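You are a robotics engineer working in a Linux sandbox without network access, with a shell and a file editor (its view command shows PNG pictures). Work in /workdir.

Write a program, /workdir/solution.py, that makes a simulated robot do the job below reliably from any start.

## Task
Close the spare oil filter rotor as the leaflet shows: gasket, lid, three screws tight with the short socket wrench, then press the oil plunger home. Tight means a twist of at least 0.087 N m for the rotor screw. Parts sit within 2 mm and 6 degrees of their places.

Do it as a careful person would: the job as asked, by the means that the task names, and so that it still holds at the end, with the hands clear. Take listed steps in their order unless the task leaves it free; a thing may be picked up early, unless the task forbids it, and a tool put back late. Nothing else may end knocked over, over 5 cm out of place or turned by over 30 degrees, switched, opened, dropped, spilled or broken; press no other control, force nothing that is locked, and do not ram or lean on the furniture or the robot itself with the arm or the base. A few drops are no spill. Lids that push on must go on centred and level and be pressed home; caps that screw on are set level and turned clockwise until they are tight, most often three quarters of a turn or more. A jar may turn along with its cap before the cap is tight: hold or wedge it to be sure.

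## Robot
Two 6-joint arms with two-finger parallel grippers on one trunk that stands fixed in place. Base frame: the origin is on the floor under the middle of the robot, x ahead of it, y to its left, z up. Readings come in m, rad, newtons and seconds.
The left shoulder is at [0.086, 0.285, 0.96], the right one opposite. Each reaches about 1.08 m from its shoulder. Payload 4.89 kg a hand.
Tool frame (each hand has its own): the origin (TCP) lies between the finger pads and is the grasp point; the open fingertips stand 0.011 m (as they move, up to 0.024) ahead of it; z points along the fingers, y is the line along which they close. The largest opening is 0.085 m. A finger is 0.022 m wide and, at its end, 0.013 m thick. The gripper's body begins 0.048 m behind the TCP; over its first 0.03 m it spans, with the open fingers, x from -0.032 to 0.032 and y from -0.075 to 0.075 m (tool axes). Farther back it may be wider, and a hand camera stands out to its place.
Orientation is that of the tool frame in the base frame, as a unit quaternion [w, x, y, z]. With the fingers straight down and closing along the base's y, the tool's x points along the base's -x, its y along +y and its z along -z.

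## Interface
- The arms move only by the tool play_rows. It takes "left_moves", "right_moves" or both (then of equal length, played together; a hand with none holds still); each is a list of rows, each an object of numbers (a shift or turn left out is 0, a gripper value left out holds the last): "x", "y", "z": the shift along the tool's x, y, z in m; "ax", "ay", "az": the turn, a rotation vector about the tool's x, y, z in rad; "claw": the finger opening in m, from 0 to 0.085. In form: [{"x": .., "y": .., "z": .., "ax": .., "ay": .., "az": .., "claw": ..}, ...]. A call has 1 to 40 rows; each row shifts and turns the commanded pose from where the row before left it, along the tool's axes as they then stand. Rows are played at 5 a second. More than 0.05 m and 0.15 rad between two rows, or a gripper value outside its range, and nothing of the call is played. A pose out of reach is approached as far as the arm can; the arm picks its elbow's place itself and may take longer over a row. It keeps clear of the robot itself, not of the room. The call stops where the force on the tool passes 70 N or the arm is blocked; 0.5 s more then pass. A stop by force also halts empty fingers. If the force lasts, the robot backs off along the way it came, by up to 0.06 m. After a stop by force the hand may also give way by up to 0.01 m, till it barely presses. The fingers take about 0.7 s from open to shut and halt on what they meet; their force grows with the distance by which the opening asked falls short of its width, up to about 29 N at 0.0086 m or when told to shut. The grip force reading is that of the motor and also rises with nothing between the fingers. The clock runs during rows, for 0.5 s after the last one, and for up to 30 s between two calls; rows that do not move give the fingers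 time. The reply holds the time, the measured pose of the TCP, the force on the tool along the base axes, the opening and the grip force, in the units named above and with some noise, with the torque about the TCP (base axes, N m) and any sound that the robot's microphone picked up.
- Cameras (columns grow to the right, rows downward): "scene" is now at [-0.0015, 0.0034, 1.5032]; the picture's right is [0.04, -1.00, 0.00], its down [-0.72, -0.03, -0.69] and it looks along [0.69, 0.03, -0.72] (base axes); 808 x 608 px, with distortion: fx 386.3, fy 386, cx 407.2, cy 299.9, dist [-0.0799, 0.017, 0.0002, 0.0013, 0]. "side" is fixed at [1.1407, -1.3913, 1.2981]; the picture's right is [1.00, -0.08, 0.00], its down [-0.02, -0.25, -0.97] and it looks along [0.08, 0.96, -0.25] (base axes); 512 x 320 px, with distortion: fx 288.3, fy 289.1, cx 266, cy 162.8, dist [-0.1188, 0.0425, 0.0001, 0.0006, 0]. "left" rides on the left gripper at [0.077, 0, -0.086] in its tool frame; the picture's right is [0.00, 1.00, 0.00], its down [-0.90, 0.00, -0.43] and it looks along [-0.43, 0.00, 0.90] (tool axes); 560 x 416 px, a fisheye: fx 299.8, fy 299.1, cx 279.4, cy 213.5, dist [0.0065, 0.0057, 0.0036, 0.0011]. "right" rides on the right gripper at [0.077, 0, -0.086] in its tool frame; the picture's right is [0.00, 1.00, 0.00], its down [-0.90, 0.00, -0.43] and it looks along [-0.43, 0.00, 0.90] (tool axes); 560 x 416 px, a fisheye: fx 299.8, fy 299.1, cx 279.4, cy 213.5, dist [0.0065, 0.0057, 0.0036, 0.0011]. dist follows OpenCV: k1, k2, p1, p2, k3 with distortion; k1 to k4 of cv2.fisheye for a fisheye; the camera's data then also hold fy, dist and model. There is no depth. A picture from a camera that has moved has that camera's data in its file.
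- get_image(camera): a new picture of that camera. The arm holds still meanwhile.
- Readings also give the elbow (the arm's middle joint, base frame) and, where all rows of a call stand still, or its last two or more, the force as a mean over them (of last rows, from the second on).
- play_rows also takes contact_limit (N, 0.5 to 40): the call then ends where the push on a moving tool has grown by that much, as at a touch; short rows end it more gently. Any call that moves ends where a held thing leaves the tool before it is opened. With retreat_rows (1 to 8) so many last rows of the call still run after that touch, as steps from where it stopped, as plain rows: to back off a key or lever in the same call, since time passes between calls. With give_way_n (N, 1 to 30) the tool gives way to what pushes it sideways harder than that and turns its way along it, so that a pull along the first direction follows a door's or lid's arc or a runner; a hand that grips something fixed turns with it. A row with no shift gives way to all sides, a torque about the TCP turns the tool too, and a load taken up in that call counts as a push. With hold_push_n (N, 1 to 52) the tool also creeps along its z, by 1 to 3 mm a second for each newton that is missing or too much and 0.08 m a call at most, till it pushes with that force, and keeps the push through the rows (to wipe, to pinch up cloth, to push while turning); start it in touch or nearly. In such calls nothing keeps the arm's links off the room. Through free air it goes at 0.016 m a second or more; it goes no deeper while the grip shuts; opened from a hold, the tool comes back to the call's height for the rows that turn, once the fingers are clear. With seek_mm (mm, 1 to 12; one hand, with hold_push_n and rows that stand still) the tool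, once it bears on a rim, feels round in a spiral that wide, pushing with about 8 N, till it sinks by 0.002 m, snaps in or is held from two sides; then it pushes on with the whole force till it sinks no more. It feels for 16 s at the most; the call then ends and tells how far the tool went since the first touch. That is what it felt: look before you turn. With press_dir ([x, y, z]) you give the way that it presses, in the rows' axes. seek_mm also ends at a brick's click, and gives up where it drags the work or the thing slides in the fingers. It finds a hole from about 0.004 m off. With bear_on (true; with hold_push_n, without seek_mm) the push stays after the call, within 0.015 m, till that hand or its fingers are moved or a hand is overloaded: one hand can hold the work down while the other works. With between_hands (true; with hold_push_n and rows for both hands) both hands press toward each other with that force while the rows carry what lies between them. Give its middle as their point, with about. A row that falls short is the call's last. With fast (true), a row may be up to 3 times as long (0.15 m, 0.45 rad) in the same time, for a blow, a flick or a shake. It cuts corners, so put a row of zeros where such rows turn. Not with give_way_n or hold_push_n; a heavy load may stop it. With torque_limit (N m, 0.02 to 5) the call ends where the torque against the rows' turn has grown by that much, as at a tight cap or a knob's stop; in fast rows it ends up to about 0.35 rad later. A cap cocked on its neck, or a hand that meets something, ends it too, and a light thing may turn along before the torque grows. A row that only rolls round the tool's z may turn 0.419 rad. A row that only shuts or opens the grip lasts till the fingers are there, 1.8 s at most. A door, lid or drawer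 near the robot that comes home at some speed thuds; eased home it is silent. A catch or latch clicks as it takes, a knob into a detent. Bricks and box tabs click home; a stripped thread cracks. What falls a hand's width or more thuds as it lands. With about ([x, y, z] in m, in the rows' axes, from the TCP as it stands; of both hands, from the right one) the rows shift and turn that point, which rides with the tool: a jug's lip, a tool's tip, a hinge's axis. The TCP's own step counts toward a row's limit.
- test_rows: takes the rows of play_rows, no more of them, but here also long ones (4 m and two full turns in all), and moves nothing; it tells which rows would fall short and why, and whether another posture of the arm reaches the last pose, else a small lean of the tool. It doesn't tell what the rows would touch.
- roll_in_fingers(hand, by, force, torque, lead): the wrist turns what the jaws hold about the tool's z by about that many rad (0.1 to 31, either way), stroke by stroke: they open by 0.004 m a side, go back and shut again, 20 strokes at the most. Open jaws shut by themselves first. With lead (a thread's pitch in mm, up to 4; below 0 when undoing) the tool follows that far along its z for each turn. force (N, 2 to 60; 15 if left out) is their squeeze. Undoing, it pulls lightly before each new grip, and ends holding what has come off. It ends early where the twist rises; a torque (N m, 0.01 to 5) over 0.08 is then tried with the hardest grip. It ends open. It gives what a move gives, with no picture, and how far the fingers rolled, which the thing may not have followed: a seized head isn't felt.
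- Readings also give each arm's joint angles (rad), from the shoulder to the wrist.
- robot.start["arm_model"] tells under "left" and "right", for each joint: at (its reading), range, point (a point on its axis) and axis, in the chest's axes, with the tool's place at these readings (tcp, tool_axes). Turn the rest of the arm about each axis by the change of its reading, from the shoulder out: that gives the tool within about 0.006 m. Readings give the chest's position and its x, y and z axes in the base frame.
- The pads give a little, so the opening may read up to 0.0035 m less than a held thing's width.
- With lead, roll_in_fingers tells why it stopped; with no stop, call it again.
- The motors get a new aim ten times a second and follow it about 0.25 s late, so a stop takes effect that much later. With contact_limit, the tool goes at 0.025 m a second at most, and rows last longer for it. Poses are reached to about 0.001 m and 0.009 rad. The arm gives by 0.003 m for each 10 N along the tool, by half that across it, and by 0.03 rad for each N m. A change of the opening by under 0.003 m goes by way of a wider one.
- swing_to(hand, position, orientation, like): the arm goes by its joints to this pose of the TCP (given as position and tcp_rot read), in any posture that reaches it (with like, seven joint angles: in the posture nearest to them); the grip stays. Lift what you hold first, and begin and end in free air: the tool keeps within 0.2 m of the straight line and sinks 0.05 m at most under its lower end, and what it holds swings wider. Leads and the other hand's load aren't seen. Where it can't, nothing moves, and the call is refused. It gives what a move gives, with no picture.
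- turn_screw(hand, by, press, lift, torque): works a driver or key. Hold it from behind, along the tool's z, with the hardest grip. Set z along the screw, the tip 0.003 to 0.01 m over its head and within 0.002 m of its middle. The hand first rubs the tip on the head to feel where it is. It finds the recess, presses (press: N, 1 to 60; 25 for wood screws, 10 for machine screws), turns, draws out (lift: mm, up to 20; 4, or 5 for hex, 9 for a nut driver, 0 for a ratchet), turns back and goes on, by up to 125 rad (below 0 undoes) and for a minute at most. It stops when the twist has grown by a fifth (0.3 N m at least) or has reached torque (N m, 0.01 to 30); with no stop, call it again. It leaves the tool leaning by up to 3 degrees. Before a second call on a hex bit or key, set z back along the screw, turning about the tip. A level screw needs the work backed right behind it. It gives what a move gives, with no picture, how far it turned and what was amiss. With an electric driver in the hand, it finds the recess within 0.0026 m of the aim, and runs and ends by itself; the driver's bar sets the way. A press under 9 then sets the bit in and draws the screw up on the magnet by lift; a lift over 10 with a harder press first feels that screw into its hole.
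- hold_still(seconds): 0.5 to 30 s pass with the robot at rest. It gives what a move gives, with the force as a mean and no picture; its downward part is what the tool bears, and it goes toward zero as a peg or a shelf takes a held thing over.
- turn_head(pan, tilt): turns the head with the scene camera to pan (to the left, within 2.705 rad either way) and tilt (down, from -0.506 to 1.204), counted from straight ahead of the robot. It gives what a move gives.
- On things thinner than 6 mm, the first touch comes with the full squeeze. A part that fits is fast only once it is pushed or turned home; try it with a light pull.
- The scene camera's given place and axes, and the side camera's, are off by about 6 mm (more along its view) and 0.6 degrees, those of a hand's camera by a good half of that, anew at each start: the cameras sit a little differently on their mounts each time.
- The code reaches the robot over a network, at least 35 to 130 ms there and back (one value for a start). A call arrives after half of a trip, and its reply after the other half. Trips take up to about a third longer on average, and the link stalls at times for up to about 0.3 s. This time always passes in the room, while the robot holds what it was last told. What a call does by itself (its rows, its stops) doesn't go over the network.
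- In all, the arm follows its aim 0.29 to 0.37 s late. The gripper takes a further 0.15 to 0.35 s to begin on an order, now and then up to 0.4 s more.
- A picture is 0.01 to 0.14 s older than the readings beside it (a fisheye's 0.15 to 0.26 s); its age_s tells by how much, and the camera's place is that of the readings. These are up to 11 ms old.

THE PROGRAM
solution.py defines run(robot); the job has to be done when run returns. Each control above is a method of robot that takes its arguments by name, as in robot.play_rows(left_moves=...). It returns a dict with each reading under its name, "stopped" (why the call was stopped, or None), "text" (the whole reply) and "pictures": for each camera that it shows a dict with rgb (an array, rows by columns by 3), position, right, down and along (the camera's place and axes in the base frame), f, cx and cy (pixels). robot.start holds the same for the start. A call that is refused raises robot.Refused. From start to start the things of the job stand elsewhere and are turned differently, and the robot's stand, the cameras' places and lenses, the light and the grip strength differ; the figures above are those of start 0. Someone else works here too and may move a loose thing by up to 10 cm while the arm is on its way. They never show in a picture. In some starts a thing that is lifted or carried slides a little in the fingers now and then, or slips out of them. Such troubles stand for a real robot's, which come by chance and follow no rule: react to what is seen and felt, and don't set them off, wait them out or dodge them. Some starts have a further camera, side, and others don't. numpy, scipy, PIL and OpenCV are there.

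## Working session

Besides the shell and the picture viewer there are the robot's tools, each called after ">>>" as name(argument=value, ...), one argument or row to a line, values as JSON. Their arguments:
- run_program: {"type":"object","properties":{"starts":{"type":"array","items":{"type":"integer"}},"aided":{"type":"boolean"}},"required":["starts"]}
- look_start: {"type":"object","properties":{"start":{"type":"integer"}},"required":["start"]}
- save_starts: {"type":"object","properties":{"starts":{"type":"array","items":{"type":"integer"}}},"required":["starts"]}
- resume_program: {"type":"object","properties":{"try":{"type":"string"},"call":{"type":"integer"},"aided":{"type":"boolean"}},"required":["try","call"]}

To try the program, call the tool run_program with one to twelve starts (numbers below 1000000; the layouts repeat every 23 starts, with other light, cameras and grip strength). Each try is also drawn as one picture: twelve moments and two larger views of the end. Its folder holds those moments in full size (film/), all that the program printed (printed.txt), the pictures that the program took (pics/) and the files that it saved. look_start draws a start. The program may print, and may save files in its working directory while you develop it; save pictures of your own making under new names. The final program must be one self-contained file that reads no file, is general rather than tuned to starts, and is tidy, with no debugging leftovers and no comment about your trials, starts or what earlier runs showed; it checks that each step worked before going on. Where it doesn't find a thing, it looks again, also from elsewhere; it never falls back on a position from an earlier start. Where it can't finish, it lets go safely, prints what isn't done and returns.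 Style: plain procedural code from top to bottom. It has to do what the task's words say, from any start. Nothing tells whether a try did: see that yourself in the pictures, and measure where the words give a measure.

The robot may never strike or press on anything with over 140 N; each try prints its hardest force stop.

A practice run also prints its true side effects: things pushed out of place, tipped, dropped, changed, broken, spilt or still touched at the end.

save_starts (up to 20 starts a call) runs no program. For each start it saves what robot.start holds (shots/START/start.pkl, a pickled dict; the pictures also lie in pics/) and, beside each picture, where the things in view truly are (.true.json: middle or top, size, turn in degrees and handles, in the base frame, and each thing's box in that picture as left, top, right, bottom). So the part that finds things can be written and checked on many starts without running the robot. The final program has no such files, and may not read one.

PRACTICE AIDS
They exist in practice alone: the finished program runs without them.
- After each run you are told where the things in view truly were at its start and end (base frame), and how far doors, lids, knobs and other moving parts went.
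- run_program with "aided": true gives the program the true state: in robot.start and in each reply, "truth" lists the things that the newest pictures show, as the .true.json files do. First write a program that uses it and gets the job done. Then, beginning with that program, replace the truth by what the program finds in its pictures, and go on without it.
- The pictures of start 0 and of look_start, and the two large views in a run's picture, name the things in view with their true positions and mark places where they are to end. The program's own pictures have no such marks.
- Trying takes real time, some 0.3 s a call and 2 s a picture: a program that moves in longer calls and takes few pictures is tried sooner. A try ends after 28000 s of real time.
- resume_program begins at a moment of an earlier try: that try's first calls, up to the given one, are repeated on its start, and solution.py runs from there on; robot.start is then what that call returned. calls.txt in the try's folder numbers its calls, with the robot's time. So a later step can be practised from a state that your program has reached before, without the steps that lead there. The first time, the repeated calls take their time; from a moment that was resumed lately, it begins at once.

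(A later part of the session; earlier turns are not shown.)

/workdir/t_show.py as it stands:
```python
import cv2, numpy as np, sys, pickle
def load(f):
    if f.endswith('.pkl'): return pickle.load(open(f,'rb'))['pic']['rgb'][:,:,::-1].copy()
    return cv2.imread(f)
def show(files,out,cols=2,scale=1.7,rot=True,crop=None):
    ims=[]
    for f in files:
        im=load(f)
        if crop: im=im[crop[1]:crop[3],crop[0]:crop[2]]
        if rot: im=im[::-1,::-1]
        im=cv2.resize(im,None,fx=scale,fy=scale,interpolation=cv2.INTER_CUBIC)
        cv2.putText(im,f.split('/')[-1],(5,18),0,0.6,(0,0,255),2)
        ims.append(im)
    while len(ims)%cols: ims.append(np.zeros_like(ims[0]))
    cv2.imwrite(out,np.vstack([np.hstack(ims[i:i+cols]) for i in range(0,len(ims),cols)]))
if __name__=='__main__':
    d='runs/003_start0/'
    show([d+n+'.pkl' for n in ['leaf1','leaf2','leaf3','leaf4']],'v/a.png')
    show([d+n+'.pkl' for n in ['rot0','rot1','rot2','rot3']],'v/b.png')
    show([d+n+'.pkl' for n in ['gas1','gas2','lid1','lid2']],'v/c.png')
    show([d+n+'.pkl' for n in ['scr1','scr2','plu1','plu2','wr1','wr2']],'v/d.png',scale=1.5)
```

```bash
cd /workdir; cat > sh.py <<'E'
import sys,glob,os
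from t_show import show
d=sorted(glob.glob('runs/*'))[-1]; print(d)
fs=[d+'/'+n+'.pkl' for n in sys.argv[1:]]; fs=[f for f in fs if os.path.exists(f)]
show(fs,'v/b.png',cols=3,scale=1.7,crop=(110,90,450,390))
E
d=$(ls -d runs/* | tail -1); grep -v "^move" $d/printed.txt | sed "s/'size.*'yaw'/yaw/; s/{'name': //" | head -42; python3 sh.py g2 g4 l1 l2 l3 l5 s1 s2 s4; tail -1 $d/calls.txt
```

```text
   truth 'rotor gasket', 'centre': [0.675, 0.23, 0.753], yaw: -65.0, 'tilt': 0, 'foot_top_z': [0.752, 0.753]}
   truth 'rotor gasket', 'centre': [0.675, 0.23, 0.753], yaw: -65.0, 'tilt': 0, 'foot_top_z': [0.752, 0.753]}
   trim 2 [0.4 0.4 0.1]
   truth 'rotor gasket', 'centre': [0.675, 0.23, 0.753], yaw: -65.0, 'tilt': 0, 'foot_top_z': [0.752, 0.753]}
grip t 9.8 [0.6754, 0.2303, 0.7642] [0.0, 0.001, 1.0, 0.0] F [-0.2, 0.3, 0.4] T [-0.02, -0.01, 0.0] w 0.0734 10.2 []
up t 11.6 [0.6764, 0.2318, 0.8445] [0.002, 0.001, 1.0, 0.0] F [0.2, -0.1, 0.5] T [0.0, 0.0, 0.0] w 0.0734 10.9 []
   truth 'rotor gasket', 'centre': [0.676, 0.232, 0.833], yaw: -65.0, 'tilt': 0, 'foot_top_z': [0.832, 0.834]}
   trim 1 [ 0.  -0.5 -0.2]
   truth 'rotor gasket', 'centre': [0.734, 0.07, 0.799], yaw: -90.0, 'tilt': 1, 'foot_top_z': [0.798, 0.8]}
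open t 17.8 [0.735, 0.0694, 0.8103] [0.003, 0.216, 0.976, 0.004] F [0.4, 0.2, -1.2] T [0.03, -0.01, -0.03] w 0.0856 0.0 []
up t 19.2 [0.7351, 0.069, 0.8498] [0.003, 0.216, 0.976, 0.004] F [0.4, -0.2, 0.1] T [-0.02, -0.01, 0.0] w 0.0856 0.0 []
   truth 'rotor gasket', 'centre': [0.735, 0.07, 0.793], yaw: -89.0, 'tilt': 0, 'foot_top_z': [0.792, 0.793]}
   truth 'rotor lid', 'centre': [0.83, 0.254, 0.752], yaw: -74.0, 'tilt': 0, 'foot_top_z': [0.74, 0.764]}
   truth 'rotor lid', 'centre': [0.83, 0.254, 0.752], yaw: -74.0, 'tilt': 0, 'foot_top_z': [0.74, 0.764]}
   trim 1 [ 0.4 -0.4  0.2]
   truth 'rotor lid', 'centre': [0.83, 0.254, 0.752], yaw: -74.0, 'tilt': 0, 'foot_top_z': [0.74, 0.764]}
grip t 25.7 [0.8303, 0.2536, 0.7765] [0.0, -0.002, 1.0, -0.002] F [-1.4, 0.7, -0.3] T [0.0, -0.01, 0.02] w 0.0199 28.8 []
up t 27.5 [0.8289, 0.255, 0.8563] [0.0, -0.002, 1.0, -0.002] F [-0.2, 0.2, -0.5] T [0.02, 0.0, 0.01] w 0.0199 28.5 []
   truth 'rotor lid', 'centre': [0.829, 0.255, 0.832], yaw: -73.0, 'tilt': 0, 'foot_top_z': [0.82, 0.843]}
   trim 0 [ 0.  -0.1 -0. ]
   truth 'rotor lid', 'centre': [0.735, 0.07, 0.808], yaw: -90.0, 'tilt': 0, 'foot_top_z': [0.796, 0.82]}
down t 33.6 [0.7353, 0.0697, 0.8247] [0.0, 0.145, 0.989, -0.002] F [0.0, 0.8, 0.0] T [0.0, -0.07, -0.02] w 0.0199 28.9 ["stopped in row 7 (left hand): the force on the tool changed by as much as was asked; the commanded pose now lies on the row's line, as far along as the tool got"]
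   truth 'rotor lid', 'centre': [0.735, 0.07, 0.8], yaw: -90.0, 'tilt': 0, 'foot_top_z': [0.788, 0.812]}
open t 35.2 [0.7353, 0.0697, 0.8248] [0.0, 0.145, 0.989, -0.002] F [0.9, 0.4, 0.4] T [0.0, 0.0, 0.02] w 0.0406 0.1 []
up t 36.6 [0.7346, 0.0698, 0.8654] [0.0, 0.145, 0.989, -0.002] F [-0.2, -0.3, 0.8] T [-0.02, -0.03, 0.0] w 0.0406 0.2 []
   truth 'rotor lid', 'centre': [0.735, 0.07, 0.8], yaw: -90.0, 'tilt': 0, 'foot_top_z': [0.788, 0.812]}
   truth 'rotor gasket', 'centre': [0.735, 0.07, 0.793], yaw: -89.0, 'tilt': 0, 'foot_top_z': [0.792, 0.793]}
   truth 'rotor screw', 'centre': [0.613, 0.144, 0.748], yaw: -158.0, 'tilt': 0, 'foot_top_z': [0.74, 0.756]}
   truth 'rotor screw', 'centre': [0.613, 0.144, 0.748], yaw: -158.0, 'tilt': 0, 'foot_top_z': [0.74, 0.756]}
   truth 'rotor screw', 'centre': [0.613, 0.144, 0.748], yaw: -158.0, 'tilt': 0, 'foot_top_z': [0.74, 0.756]}
   trim 1 [ 0.3  0.5 -0.4]
   truth 'rotor screw', 'centre': [0.613, 0.144, 0.748], yaw: -158.0, 'tilt': 0, 'foot_top_z': [0.74, 0.756]}
grip t 47.4 [0.6132, 0.1445, 0.7737] [0.001, -0.192, 0.981, 0.0] F [0.3, 1.0, 1.0] T [-0.02, -0.01, -0.08] w 0.0081 29.1 []
up t 49.2 [0.6131, 0.1434, 0.8429] [0.001, -0.192, 0.981, 0.0] F [-0.6, -1.0, -0.1] T [0.0, 0.02, 0.01] w 0.0081 28.3 []
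   truth 'rotor screw', 'centre': [0.613, 0.143, 0.817], yaw: -158.0, 'tilt': 0, 'foot_top_z': [0.809, 0.825]}
   trim 2 [-0.1 -0.1  0.2]
   truth 'rotor screw', 'centre': [0.721, 0.094, 0.807], yaw: -150.0, 'tilt': 1, 'foot_top_z': [0.799, 0.815]}
down t 56.6 [0.721, 0.0944, 0.8258] [0.004, -0.259, 0.966, -0.001] F [0.8, 0.5, 0.5] T [0.04, 0.0, -0.03] w 0.0081 28.3 ["stopped in row 10 (left hand): the force on the tool changed by as much as was asked; the commanded pose now lies on the row's line, as far along as the tool got"]
   truth 'rotor screw', 'centre': [0.721, 0.094, 0.8], yaw: -151.0, 'tilt': 0, 'foot_top_z': [0.792, 0.808]}
   truth 'rotor lid', 'centre': [0.735, 0.07, 0.8], yaw: -90.0, 'tilt': 0, 'foot_top_z': [0.788, 0.812]}
runs/008_start0
77 56.9 s get_image
```

View /workdir/v/b.png

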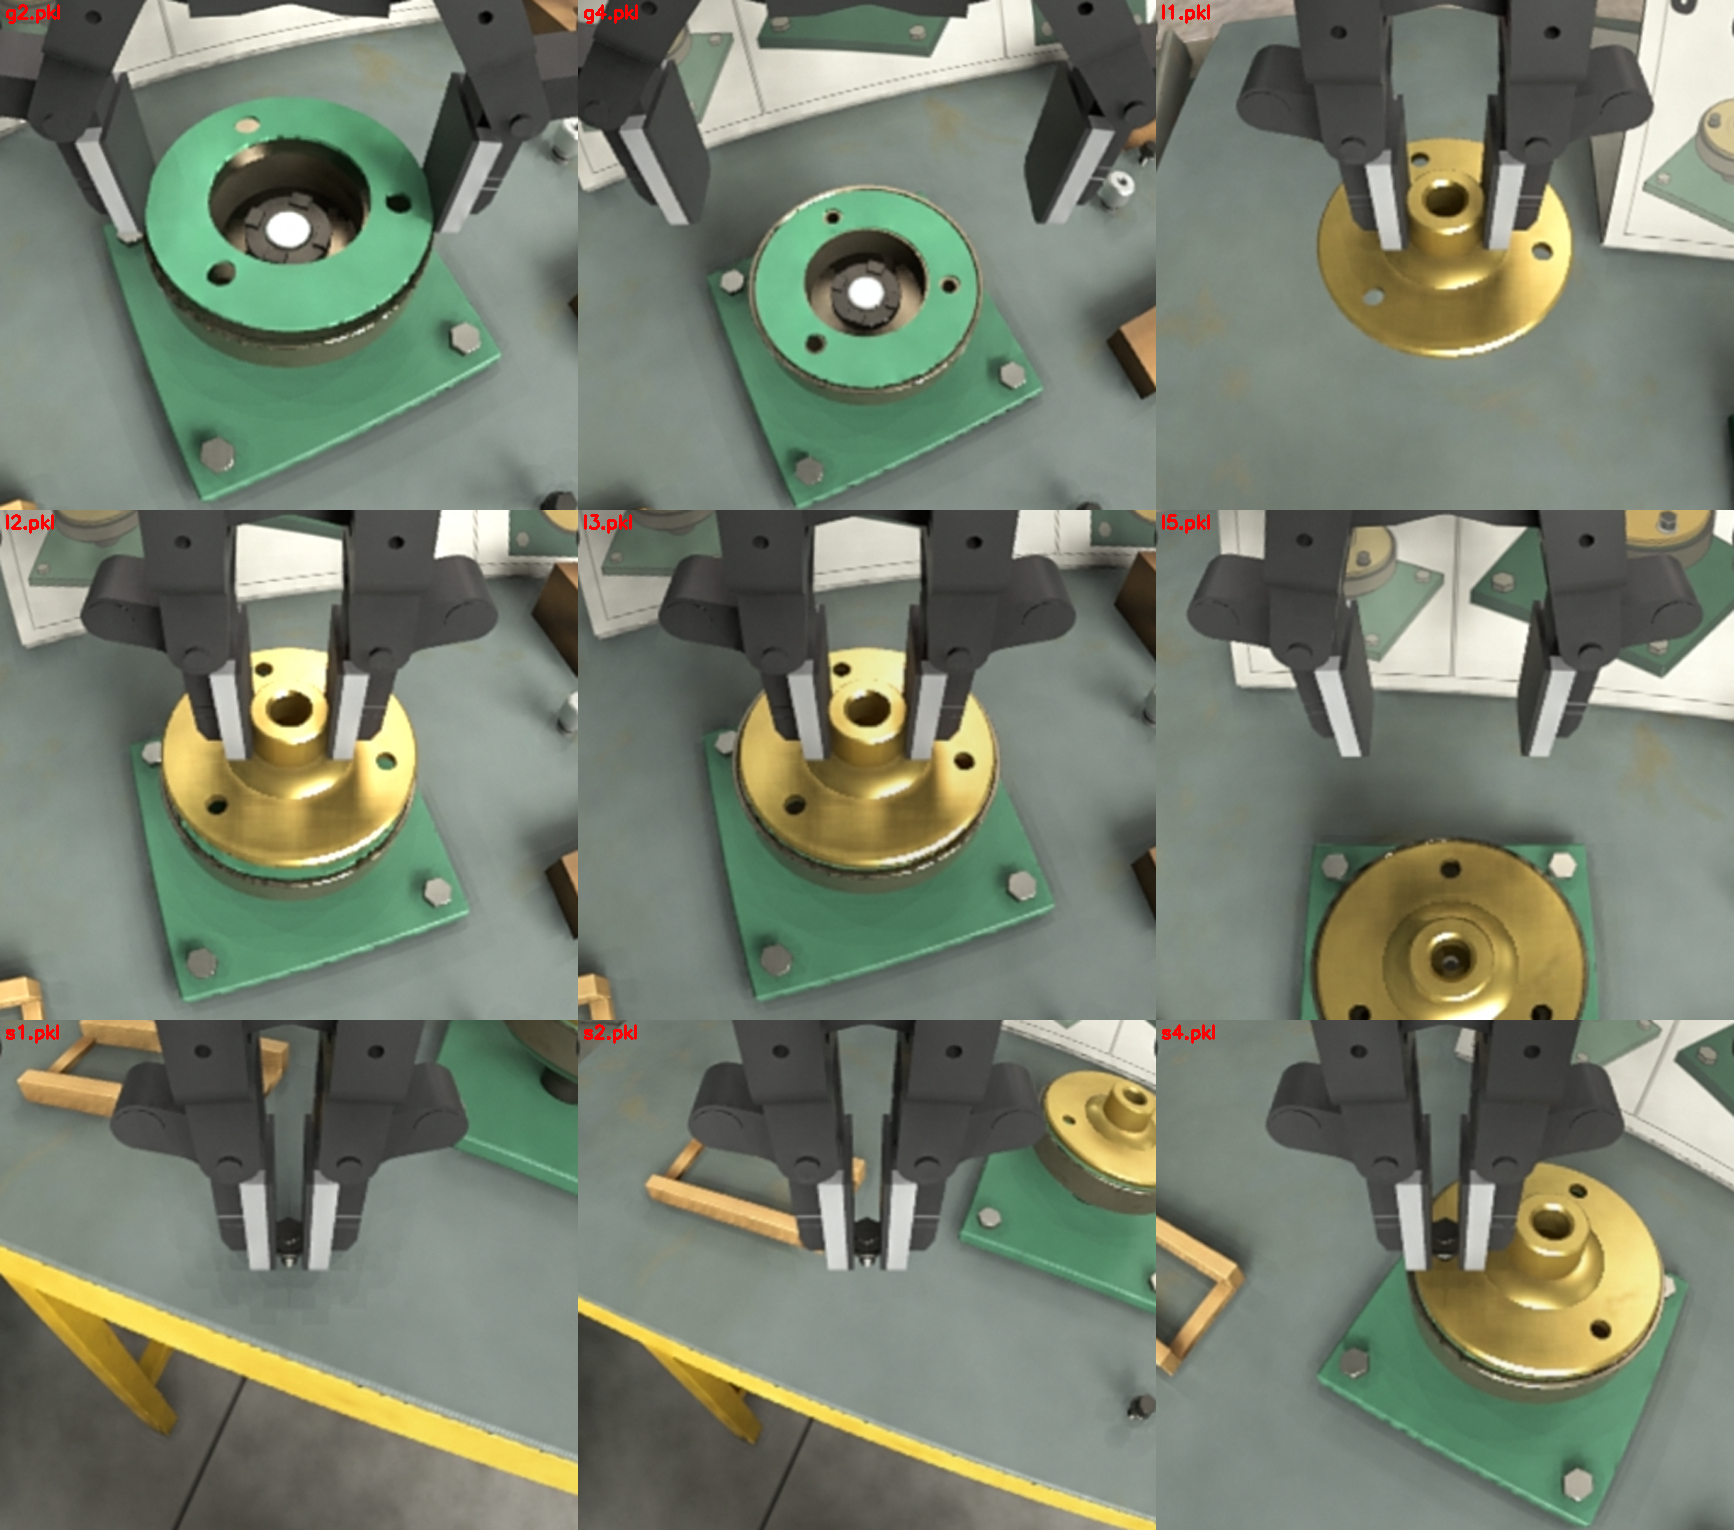

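```bash
cd /workdir && ls && cat lib0.py && echo ------- && cat solution.py | tail -n 120
```

```text
cal0.npy
cam.py
kin.py
lib0.py
pics
runs
sh.py
shots
solution.py
start0
t_cal.py
t_list.py
t_mos.py
t_prof.py
t_q.py
t_show.py
t_tri.py
v
import numpy as np, cv2, pickle
from scipy.spatial.transform import Rotation as Rot
DOWN=np.array([[-1.,0,0],[0,1,0],[0,0,-1]])
S={}
def Rz(a): return Rot.from_rotvec([0,0,a]).as_matrix()
def Ry(a): return Rot.from_rotvec([0,a,0]).as_matrix()
def Rx(a): return Rot.from_rotvec([a,0,0]).as_matrix()
def pose(h):
    r=S['last']; q=r[h+'_tcp_rot']
    return np.array(r[h+'_position']), Rot.from_quat([q[1],q[2],q[3],q[0]]).as_matrix()
def call(name,**k):
    r=getattr(S['robot'],name)(**k)
    if 'left_position' in r: S['last']=r
    return r
def rows_to(p0,R0,p1,R1,step=0.045,turn=0.14):
    rv=Rot.from_matrix(R0.T@R1).as_rotvec()
    n=max(1,int(np.ceil(max(np.linalg.norm(p1-p0)/step,np.linalg.norm(rv)/turn))))
    rows=[];R=R0
    for i in range(n):
        d=R.T@(p1-p0)/n
        rows.append(dict(x=d[0],y=d[1],z=d[2],ax=rv[0]/n,ay=rv[1]/n,az=rv[2]/n))
        R=R@Rot.from_rotvec(rv/n).as_matrix()
    return [{k:float(v) for k,v in r.items()} for r in rows]
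def move(h,p,R,claw=None,step=0.045,**k):
    p0,R0=pose(h)
    rows=rows_to(p0,R0,np.array(p,float),R,step)
    if claw is not None: rows[0]['claw']=claw
    r=call('play_rows',**{h+'_moves':rows},**k)
    p1,R1=pose(h)
    print('move',h,np.round(p,4),'err mm',np.round((p1-p)*1e3,1),'rot',np.round(Rot.from_matrix(R1@R.T).as_rotvec(),4),r['stopped'],r[h+'_wrist_force'],'t',r['clock'],list(r['pictures']))
    return r
def snap(h,name):
    r=call('get_image',camera=h)
    pic=r['pictures'][h]
    pickle.dump(dict(pic=pic,pose=pose(h),truth=r.get('truth'),text=r['text']),open(name+'.pkl','wb'))
    return r
def brief(h,r,tag=''):
    extra=[l for l in r['text'].split('\n') if not l.startswith(('left','right','chest','head','clock'))]
    print(tag,'t',r['clock'],r[h+'_position'],r[h+'_tcp_rot'],'F',r[h+'_wrist_force'],'T',r[h+'_wrist_torque'],'w',r[h+'_gripper_width'],r[h+'_grasp_force'],extra)
def play(h,rows,tag='',**k):
    r=call('play_rows',**{h+'_moves':rows},**k); brief(h,r,tag); return r
def fine(h,p,R,tol=0.0004,n=6):
    p=np.array(p); move(h,p,R)
    for i in range(n):
        p0,R0=pose(h)
        if np.linalg.norm((p0-p)[:2])<tol and abs(p0[2]-p[2])<2*tol: break
        call('play_rows',**{h+'_moves':rows_to(p0,R0,p0+0.7*(p-p0),R)})
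    print('   fine',i,np.round((pose(h)[0]-p)*1e3,1))
def thing(name,near=None):
    r=call('get_image',camera='left'); T=[t for t in r['truth'] if t['name']==name]
    if near is not None: T.sort(key=lambda t:np.linalg.norm(np.array(t['centre'][:2])-near[:2]))
    print('   truth',T[0] if T else None); return T[0] if T else None
def rest(h): call('play_rows',**{h+'_moves':[{}]})
def fine(h,p,R,tol=0.0006,n=4):
    p=np.array(p); r=move(h,p,R); assert not r['stopped']
    for i in range(n):
        p0,R0=pose(h)
        if np.abs(p0-p).max()<tol: break
        r=call('play_rows',**{h+'_moves':rows_to(p0,R0,p0+0.8*(p-p0),R)}); assert not r['stopped']
    print('   fine',i,np.round((pose(h)[0]-p)*1e3,1))
def up(h,d):
    n=int(np.ceil(d/0.02)); r=play(h,[{'z':-d/n}]*n+[{}],'up'); assert not r['stopped']
def trim(h,p,R,tol=0.00055,n=8,ztol=0.001):
    for i in range(n):
        p0,R0=pose(h); e=p-p0
        if np.abs(e[:2]).max()<tol and abs(e[2])<ztol: break
        e=np.where(np.abs(e)>[tol,tol,ztol],0.7*e,0)
        r=call('play_rows',**{h+'_moves':rows_to(p0,R0,p0+e,R)}); assert not r['stopped']
    print('   trim',i,np.round((pose(h)[0]-p)*1e3,1))
def fine(h,p,R,**k):
    p=np.array(p); r=move(h,p,R); assert not r['stopped']; trim(h,p,R,**k)
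def approach(h,name,z,R,claw,near=None):
    for i in range(4):
        t=thing(name,near); near=t['centre']; move(h,t['centre'][:2]+[z+0.06],R,claw=claw); move(h,t['centre'][:2]+[z+0.018],R)
        t2=thing(name,near)
        if np.linalg.norm(np.array(t2['centre'])-near)<0.002:
            fine(h,t['centre'][:2]+[z],R); t2=thing(name,near)
            if np.linalg.norm(np.array(t2['centre'])-near)<0.002: return t2
        up(h,0.05)
-------
import numpy as np, cv2, pickle
from scipy.spatial.transform import Rotation as Rot
DOWN=np.array([[-1.,0,0],[0,1,0],[0,0,-1]])
S={}
def Rz(a): return Rot.from_rotvec([0,0,a]).as_matrix()
def Ry(a): return Rot.from_rotvec([0,a,0]).as_matrix()
def Rx(a): return Rot.from_rotvec([a,0,0]).as_matrix()
def pose(h):
    r=S['last']; q=r[h+'_tcp_rot']
    return np.array(r[h+'_position']), Rot.from_quat([q[1],q[2],q[3],q[0]]).as_matrix()
def call(name,**k):
    r=getattr(S['robot'],name)(**k)
    if 'left_position' in r: S['last']=r
    return r
def rows_to(p0,R0,p1,R1,step=0.045,turn=0.14):
    rv=Rot.from_matrix(R0.T@R1).as_rotvec()
    n=max(1,int(np.ceil(max(np.linalg.norm(p1-p0)/step,np.linalg.norm(rv)/turn))))
    rows=[];R=R0
    for i in range(n):
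        d=R.T@(p1-p0)/n
        rows.append(dict(x=d[0],y=d[1],z=d[2],ax=rv[0]/n,ay=rv[1]/n,az=rv[2]/n))
        R=R@Rot.from_rotvec(rv/n).as_matrix()
    return [{k:float(v) for k,v in r.items()} for r in rows]
def move(h,p,R,claw=None,step=0.045,**k):
    p0,R0=pose(h)
    rows=rows_to(p0,R0,np.array(p,float),R,step)
    if claw is not None: rows[0]['claw']=claw
    r=call('play_rows',**{h+'_moves':rows},**k)
    p1,R1=pose(h)
    print('move',h,np.round(p,4),'err mm',np.round((p1-p)*1e3,1),'rot',np.round(Rot.from_matrix(R1@R.T).as_rotvec(),4),r['stopped'],r[h+'_wrist_force'],'t',r['clock'],list(r['pictures']))
    return r
def snap(h,name):
    r=call('get_image',camera=h)
    pic=r['pictures'][h]
    pickle.dump(dict(pic=pic,pose=pose(h),truth=r.get('truth'),text=r['text']),open(name+'.pkl','wb'))
    return r
def brief(h,r,tag=''):
    extra=[l for l in r['text'].split('\n') if not l.startswith(('left','right','chest','head','clock'))]
    print(tag,'t',r['clock'],r[h+'_position'],r[h+'_tcp_rot'],'F',r[h+'_wrist_force'],'T',r[h+'_wrist_torque'],'w',r[h+'_gripper_width'],r[h+'_grasp_force'],extra)
def play(h,rows,tag='',**k):
    r=call('play_rows',**{h+'_moves':rows},**k); brief(h,r,tag); return r
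def fine(h,p,R,tol=0.0004,n=6):
    p=np.array(p); move(h,p,R)
    for i in range(n):
        p0,R0=pose(h)
        if np.linalg.norm((p0-p)[:2])<tol and abs(p0[2]-p[2])<2*tol: break
        call('play_rows',**{h+'_moves':rows_to(p0,R0,p0+0.7*(p-p0),R)})
    print('   fine',i,np.round((pose(h)[0]-p)*1e3,1))
def thing(name,near=None):
    r=call('get_image',camera='left'); T=[t for t in r['truth'] if t['name']==name]
    if near is not None: T.sort(key=lambda t:np.linalg.norm(np.array(t['centre'][:2])-near[:2]))
    print('   truth',T[0] if T else None); return T[0] if T else None
def rest(h): call('play_rows',**{h+'_moves':[{}]})
def fine(h,p,R,tol=0.0006,n=4):
    p=np.array(p); r=move(h,p,R); assert not r['stopped']
    for i in range(n):
        p0,R0=pose(h)
        if np.abs(p0-p).max()<tol: break
        r=call('play_rows',**{h+'_moves':rows_to(p0,R0,p0+0.8*(p-p0),R)}); assert not r['stopped']
    print('   fine',i,np.round((pose(h)[0]-p)*1e3,1))
def up(h,d):
    n=int(np.ceil(d/0.02)); r=play(h,[{'z':-d/n}]*n+[{}],'up'); assert not r['stopped']
def trim(h,p,R,tol=0.00055,n=8,ztol=0.001):
    for i in range(n):
        p0,R0=pose(h); e=p-p0
        if np.abs(e[:2]).max()<tol and abs(e[2])<ztol: break
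        e=np.where(np.abs(e)>[tol,tol,ztol],0.7*e,0)
        r=call('play_rows',**{h+'_moves':rows_to(p0,R0,p0+e,R)}); assert not r['stopped']
    print('   trim',i,np.round((pose(h)[0]-p)*1e3,1))
def fine(h,p,R,**k):
    p=np.array(p); r=move(h,p,R); assert not r['stopped']; trim(h,p,R,**k)
def approach(h,name,z,R,claw,near=None):
    for i in range(4):
        t=thing(name,near); near=t['centre']; move(h,t['centre'][:2]+[z+0.06],R,claw=claw); move(h,t['centre'][:2]+[z+0.018],R)
        t2=thing(name,near)
        if np.linalg.norm(np.array(t2['centre'])-near)<0.002:
            fine(h,t['centre'][:2]+[z],R); t2=thing(name,near)
            if np.linalg.norm(np.array(t2['centre'])-near)<0.002: return t2
        up(h,0.05)
def run(robot):
    S['robot']=robot; S['last']=robot.start
    h='left'
    move('right',[0.55,-0.35,1.05],DOWN)
    c=np.array([0.735,0.070,0.792])
    approach(h,'rotor gasket',0.764,DOWN,0.085)
    play(h,[{'claw':0.069}],'grip'); snap(h,'g0')
    up(h,0.08); snap(h,'g1'); thing('rotor gasket')
    R=Rz(np.radians(-25))@DOWN
    move(h,c+[0,0,0.03],R); fine(h,c+[0,0,0.0185],R); rest(h); snap(h,'g2'); thing('rotor gasket')
    play(h,[{'claw':0.085}],'open'); 
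    up(h,0.04); snap(h,'g4'); thing('rotor gasket')
    approach(h,'rotor lid',0.7525+0.024,DOWN,0.04)
    r=play(h,[{'claw':0.0}],'grip'); snap(h,'l0'); assert r['left_gripper_width']>0.01
    up(h,0.08); snap(h,'l1'); t=thing('rotor lid')
    R=Rz(np.radians(-90-t['yaw']))@pose(h)[1]
    move(h,c+[0,0,0.06],R); fine(h,c+[0,0,0.041],R); rest(h); snap(h,'l2'); thing('rotor lid')
    play(h,[{'z':0.002}]*10,'down',contact_limit=4); snap(h,'l3'); thing('rotor lid')
    play(h,[{'claw':0.04}],'open'); 
    up(h,0.04); snap(h,'l4'); thing('rotor lid');thing('rotor gasket')
    move(h,c+[0.06,0,0.05],DOWN); rest(h); snap(h,'l5')
    move(h,[0.65,0.12,0.85],DOWN)
    t=thing('rotor screw',[0.613,0.144])
    R=Rz(np.radians((t['yaw']+30)%60-30))@DOWN
    approach(h,'rotor screw',0.7502+0.024,R,0.025,[0.613,0.144]); snap(h,'s0')
    r=play(h,[{'claw':0.0}],'grip'); snap(h,'s1'); assert r['left_gripper_width']>0.004
    up(h,0.07); snap(h,'s2'); thing('rotor screw',[0.613,0.144])
    hole=c+[-0.014,0.02425,0]
    R=Rz(np.radians(30))@DOWN
    move(h,hole+[0,0,0.055],R); fine(h,hole+[0,0,0.041],R); snap(h,'s3'); thing('rotor screw',hole)
    play(h,[{'z':0.001}]*14,'down',contact_limit=3); snap(h,'s4'); thing('rotor screw',hole); thing('rotor lid')
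```

```bash
cd /workdir && cat cam.py && echo ------- && cat t_cal.py && echo ------ && cat kin.py && echo ----- && cat sh.py t_show.py
```

```text
import numpy as np, cv2, pickle
from scipy.spatial.transform import Rotation as Rot
def axes(pic): 
    A=np.stack([pic['right'],pic['down'],pic['along']],1)
    u,_,vt=np.linalg.svd(A); return u@vt
def campose(pic,cal=None):
    A=axes(pic); p=np.array(pic['position'],float)
    if cal is not None:
        p=p+A@cal[:3]; A=A@Rot.from_rotvec(cal[3:6]).as_matrix()
    return p,A
def project(pic,P,cal=None):
    p,A=campose(pic,cal)
    q=(np.asarray(P,float)-p)@A
    r=np.hypot(q[...,0],q[...,1]); th=np.arctan2(r,q[...,2]); k=pic['dist']; t2=th*th
    td=th*(1+t2*(k[0]+t2*(k[1]+t2*(k[2]+t2*k[3])))); s=td/np.maximum(r,1e-12)
    if cal is not None and len(cal)>6:
        return np.stack([pic['cx']+cal[7]+pic['f']*(1+cal[6])*s*q[...,0],pic['cy']+cal[8]+pic['fy']*(1+cal[6])*s*q[...,1]],-1)
    return np.stack([pic['cx']+pic['f']*s*q[...,0],pic['cy']+pic['fy']*s*q[...,1]],-1)
def rays(pic,uv,cal=None):
    p,A=campose(pic,cal); uv=np.asarray(uv,float)
    x=(uv[...,0]-pic['cx'])/pic['f']; y=(uv[...,1]-pic['cy'])/pic['fy']; td=np.hypot(x,y); th=td.copy(); k=pic['dist']
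    for _ in range(8):
        t2=th*th; th=td/(1+t2*(k[0]+t2*(k[1]+t2*(k[2]+t2*k[3]))))
    s=np.sin(th)/np.maximum(td,1e-12)
    return p,np.stack([x*s,y*s,np.cos(th)],-1)@A.T
def onplane(pic,uv,z,cal=None):
    p,d=rays(pic,uv,cal); return p+d*((z-p[2])/d[...,2])[...,None]
def ortho(pic,c,half,res,cal=None):
    n=int(round(2*half/res))+1; g=np.linspace(-half,half,n)
    X,Y=np.meshgrid(c[0]-g,c[1]-g,indexing='ij')
    uv=project(pic,np.stack([X,Y,np.full_like(X,c[2])],-1),cal).astype(np.float32)
    return cv2.remap(pic['rgb'],uv[...,0],uv[...,1],cv2.INTER_CUBIC)
def L(f): return pickle.load(open(f,'rb'))
from scipy.ndimage import gaussian_filter1d
def sample(pic,P,cal=None):
    uv=project(pic,P,cal).astype(np.float32)
    return cv2.remap(pic['rgb'].astype(np.float32),uv[...,0],uv[...,1],cv2.INTER_CUBIC,borderMode=cv2.BORDER_REPLICATE)
def ring(pic,c,r,band,cal=None,sign=0,n=48,tol=0.00025):
    c=np.array(c,float); a=np.arange(n)*2*np.pi/n; U=np.stack([np.cos(a),np.sin(a),0*a],1); st=0.00005
    for it in range(3):
        rr=np.arange(max(r-band,0.0003),r+band,st)
        v=sample(pic,c+U[:,None]*rr[None,:,None],cal)
        g=gaussian_filter1d(v,3,axis=1,order=1,mode='nearest')
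        g=np.linalg.norm(g,axis=2) if sign==0 else sign*g.mean(2)
        e=rr[g.argmax(1)]; A=np.c_[U[:,:2],np.ones(n)]; w=np.ones(n)
        for s in (4,2,1,1,1):
            x=np.linalg.lstsq(A*w[:,None],e*w,rcond=None)[0]; d=e-A@x; w=1/np.sqrt(1+(d/(tol*s))**4)
        c[:2]+=x[:2]; r=x[2]; band=max(band*0.7,0.0008)
    return c,r,np.mean(abs(d)<tol)
def vert(pic,c,half,res,cal=None):
    p,A=campose(pic,cal); c=np.array(c,float); d=c-p; s=np.cross(d,[0,0,1]); s/=np.linalg.norm(s)
    n=int(round(2*half/res))+1; g=np.linspace(-half,half,n)
    P=c+g[None,:,None]*s-g[:,None,None]*np.array([0,0,1.])
    return np.clip(sample(pic,P,cal),0,255).astype(np.uint8)
def zoom(pic,c,half,k,cal,rings=(),gamma=0.7):
    uv=project(pic,c,cal); 
    M=np.array([[-k,0,k*(half+uv[0])],[0,-k,k*(half+uv[1])]])
    im=cv2.warpAffine(pic['rgb'],M,(2*half*k,2*half*k),flags=cv2.INTER_CUBIC)
    im=(255*(im/255.)**gamma).astype(np.uint8)
    a=np.linspace(0,2*np.pi,61)
    for r,z in rings:
        P=np.stack([c[0]+r*np.cos(a),c[1]+r*np.sin(a),0*a+z],1); q=project(pic,P,cal)@M[:,:2].T+M[:,2]
        for t in q: cv2.circle(im,tuple(int(round(v)) for v in t),1,(255,0,0),-1)
    return im
-------
from cam import *
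from scipy.optimize import least_squares
d='runs/004_start0/'
cal=np.load('cal0.npy'); c0=np.array([.734,.071,.7913])
pics=[L(d+f'cal{i}.pkl')['pic'] for i in range(12)]
def holes(x): a=x[3]+np.arange(3)*2*np.pi/3; return x[:3]+x[4]*np.stack([np.cos(a),np.sin(a),0*a],1)
x=np.r_[c0,0,0.028]
for it in range(3):
    obs=[]
    for i,p in enumerate(pics):
        for k,h in enumerate(holes(x)):
            c,r,q=ring(p,h,0.0025,0.002,cal,1)
            if it==2: print(i,k,np.round((c-h)*1e3,2),round(r*1e3,2),q)
            if q>0.6: obs.append((i,k,project(p,c,cal)))
    for n in (6,9) if it==2 else (6,):
        def res(y):
            H=holes(y[:5]); return np.concatenate([project(pics[i],H[k],y[5:])-uv for i,k,uv in obs]+[y[5:8]/0.004*.1,y[8:11]/0.006*.1])
        s=least_squares(res,np.r_[x,cal[:6],np.zeros(n-6)],x_scale=0.001,loss='soft_l1',f_scale=0.3)
        print(n,len(obs),np.round(s.x,5),np.sqrt(np.mean(s.fun**2)))
        if n==6: x=s.x[:5]; cal=s.x[5:]
print(np.round(s.fun[:-6].reshape(-1,6),1) if len(obs)==36 else '')
np.save('cal0.npy',cal)
for i,p in enumerate(pics):
    print(i,[ (np.round((c-x[:3])[:2]*1e3,2),round(r*1e3,2),round(q,2)) for c,r,q in (ring(p,x[:3],0.0205,0.002,cal),ring(p,x[:3],0.040,0.0012,cal))])
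ims=[ortho(p,x[:3],0.05,0.00025,cal) for p in pics]
cv2.imwrite('v/a.png',np.vstack([np.hstack(ims[i:i+4]) for i in (0,4,8)])[:,:,::-1])
from t_show import show
show([d+n+'.pkl' for n in ['lidside','w74','w19','w8']],'v/b.png')
------
import numpy as np
from scipy.spatial.transform import Rotation as Rot
def fk(m,q,chest=np.array([0,0,0.96])):
    R=np.eye(3); t=np.zeros(3); ax=[]; pt=[]
    for a,p,q0,qi in zip(m['axis'],m['point'],m['at'],q):
        a=np.array(a); p=np.array(p); n=np.linalg.norm(a); a=a/n if n else a
        ax.append(R@a); pt.append(R@p+t+chest)
        Q=Rot.from_rotvec(a*(qi-q0)).as_matrix(); t=t+R@(p-Q@p); R=R@Q
    return R@m['tcp']+t+chest, R@np.array(m['tool_axes']).T, np.array(ax), np.array(pt)
def ik(m,p,Rg,q):
    q=np.array(q,float)
    for i in range(30):
        x,R,ax,pt=fk(m,q); e=np.r_[p-x,Rot.from_matrix(Rg@R.T).as_rotvec()]
        J=np.c_[np.cross(ax,x-pt),ax].T
        q+=np.linalg.lstsq(J,e,rcond=None)[0]
        if np.abs(e).max()<1e-7: break
    return q
-----
import sys,glob,os
from t_show import show
d=sorted(glob.glob('runs/*'))[-1]; print(d)
fs=[d+'/'+n+'.pkl' for n in sys.argv[1:]]; fs=[f for f in fs if os.path.exists(f)]
show(fs,'v/b.png',cols=3,scale=1.7,crop=(110,90,450,390))
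import cv2, numpy as np, sys, pickle
def load(f):
    if f.endswith('.pkl'): return pickle.load(open(f,'rb'))['pic']['rgb'][:,:,::-1].copy()
    return cv2.imread(f)
def show(files,out,cols=2,scale=1.7,rot=True,crop=None):
    ims=[]
    for f in files:
        im=load(f)
        if crop: im=im[crop[1]:crop[3],crop[0]:crop[2]]
        if rot: im=im[::-1,::-1]
        im=cv2.resize(im,None,fx=scale,fy=scale,interpolation=cv2.INTER_CUBIC)
        cv2.putText(im,f.split('/')[-1],(5,18),0,0.6,(0,0,255),2)
        ims.append(im)
    while len(ims)%cols: ims.append(np.zeros_like(ims[0]))
    cv2.imwrite(out,np.vstack([np.hstack(ims[i:i+cols]) for i in range(0,len(ims),cols)]))
if __name__=='__main__':
    d='runs/003_start0/'
    show([d+n+'.pkl' for n in ['leaf1','leaf2','leaf3','leaf4']],'v/a.png')
    show([d+n+'.pkl' for n in ['rot0','rot1','rot2','rot3']],'v/b.png')
    show([d+n+'.pkl' for n in ['gas1','gas2','lid1','lid2']],'v/c.png')
    show([d+n+'.pkl' for n in ['scr1','scr2','plu1','plu2','wr1','wr2']],'v/d.png',scale=1.5)
```

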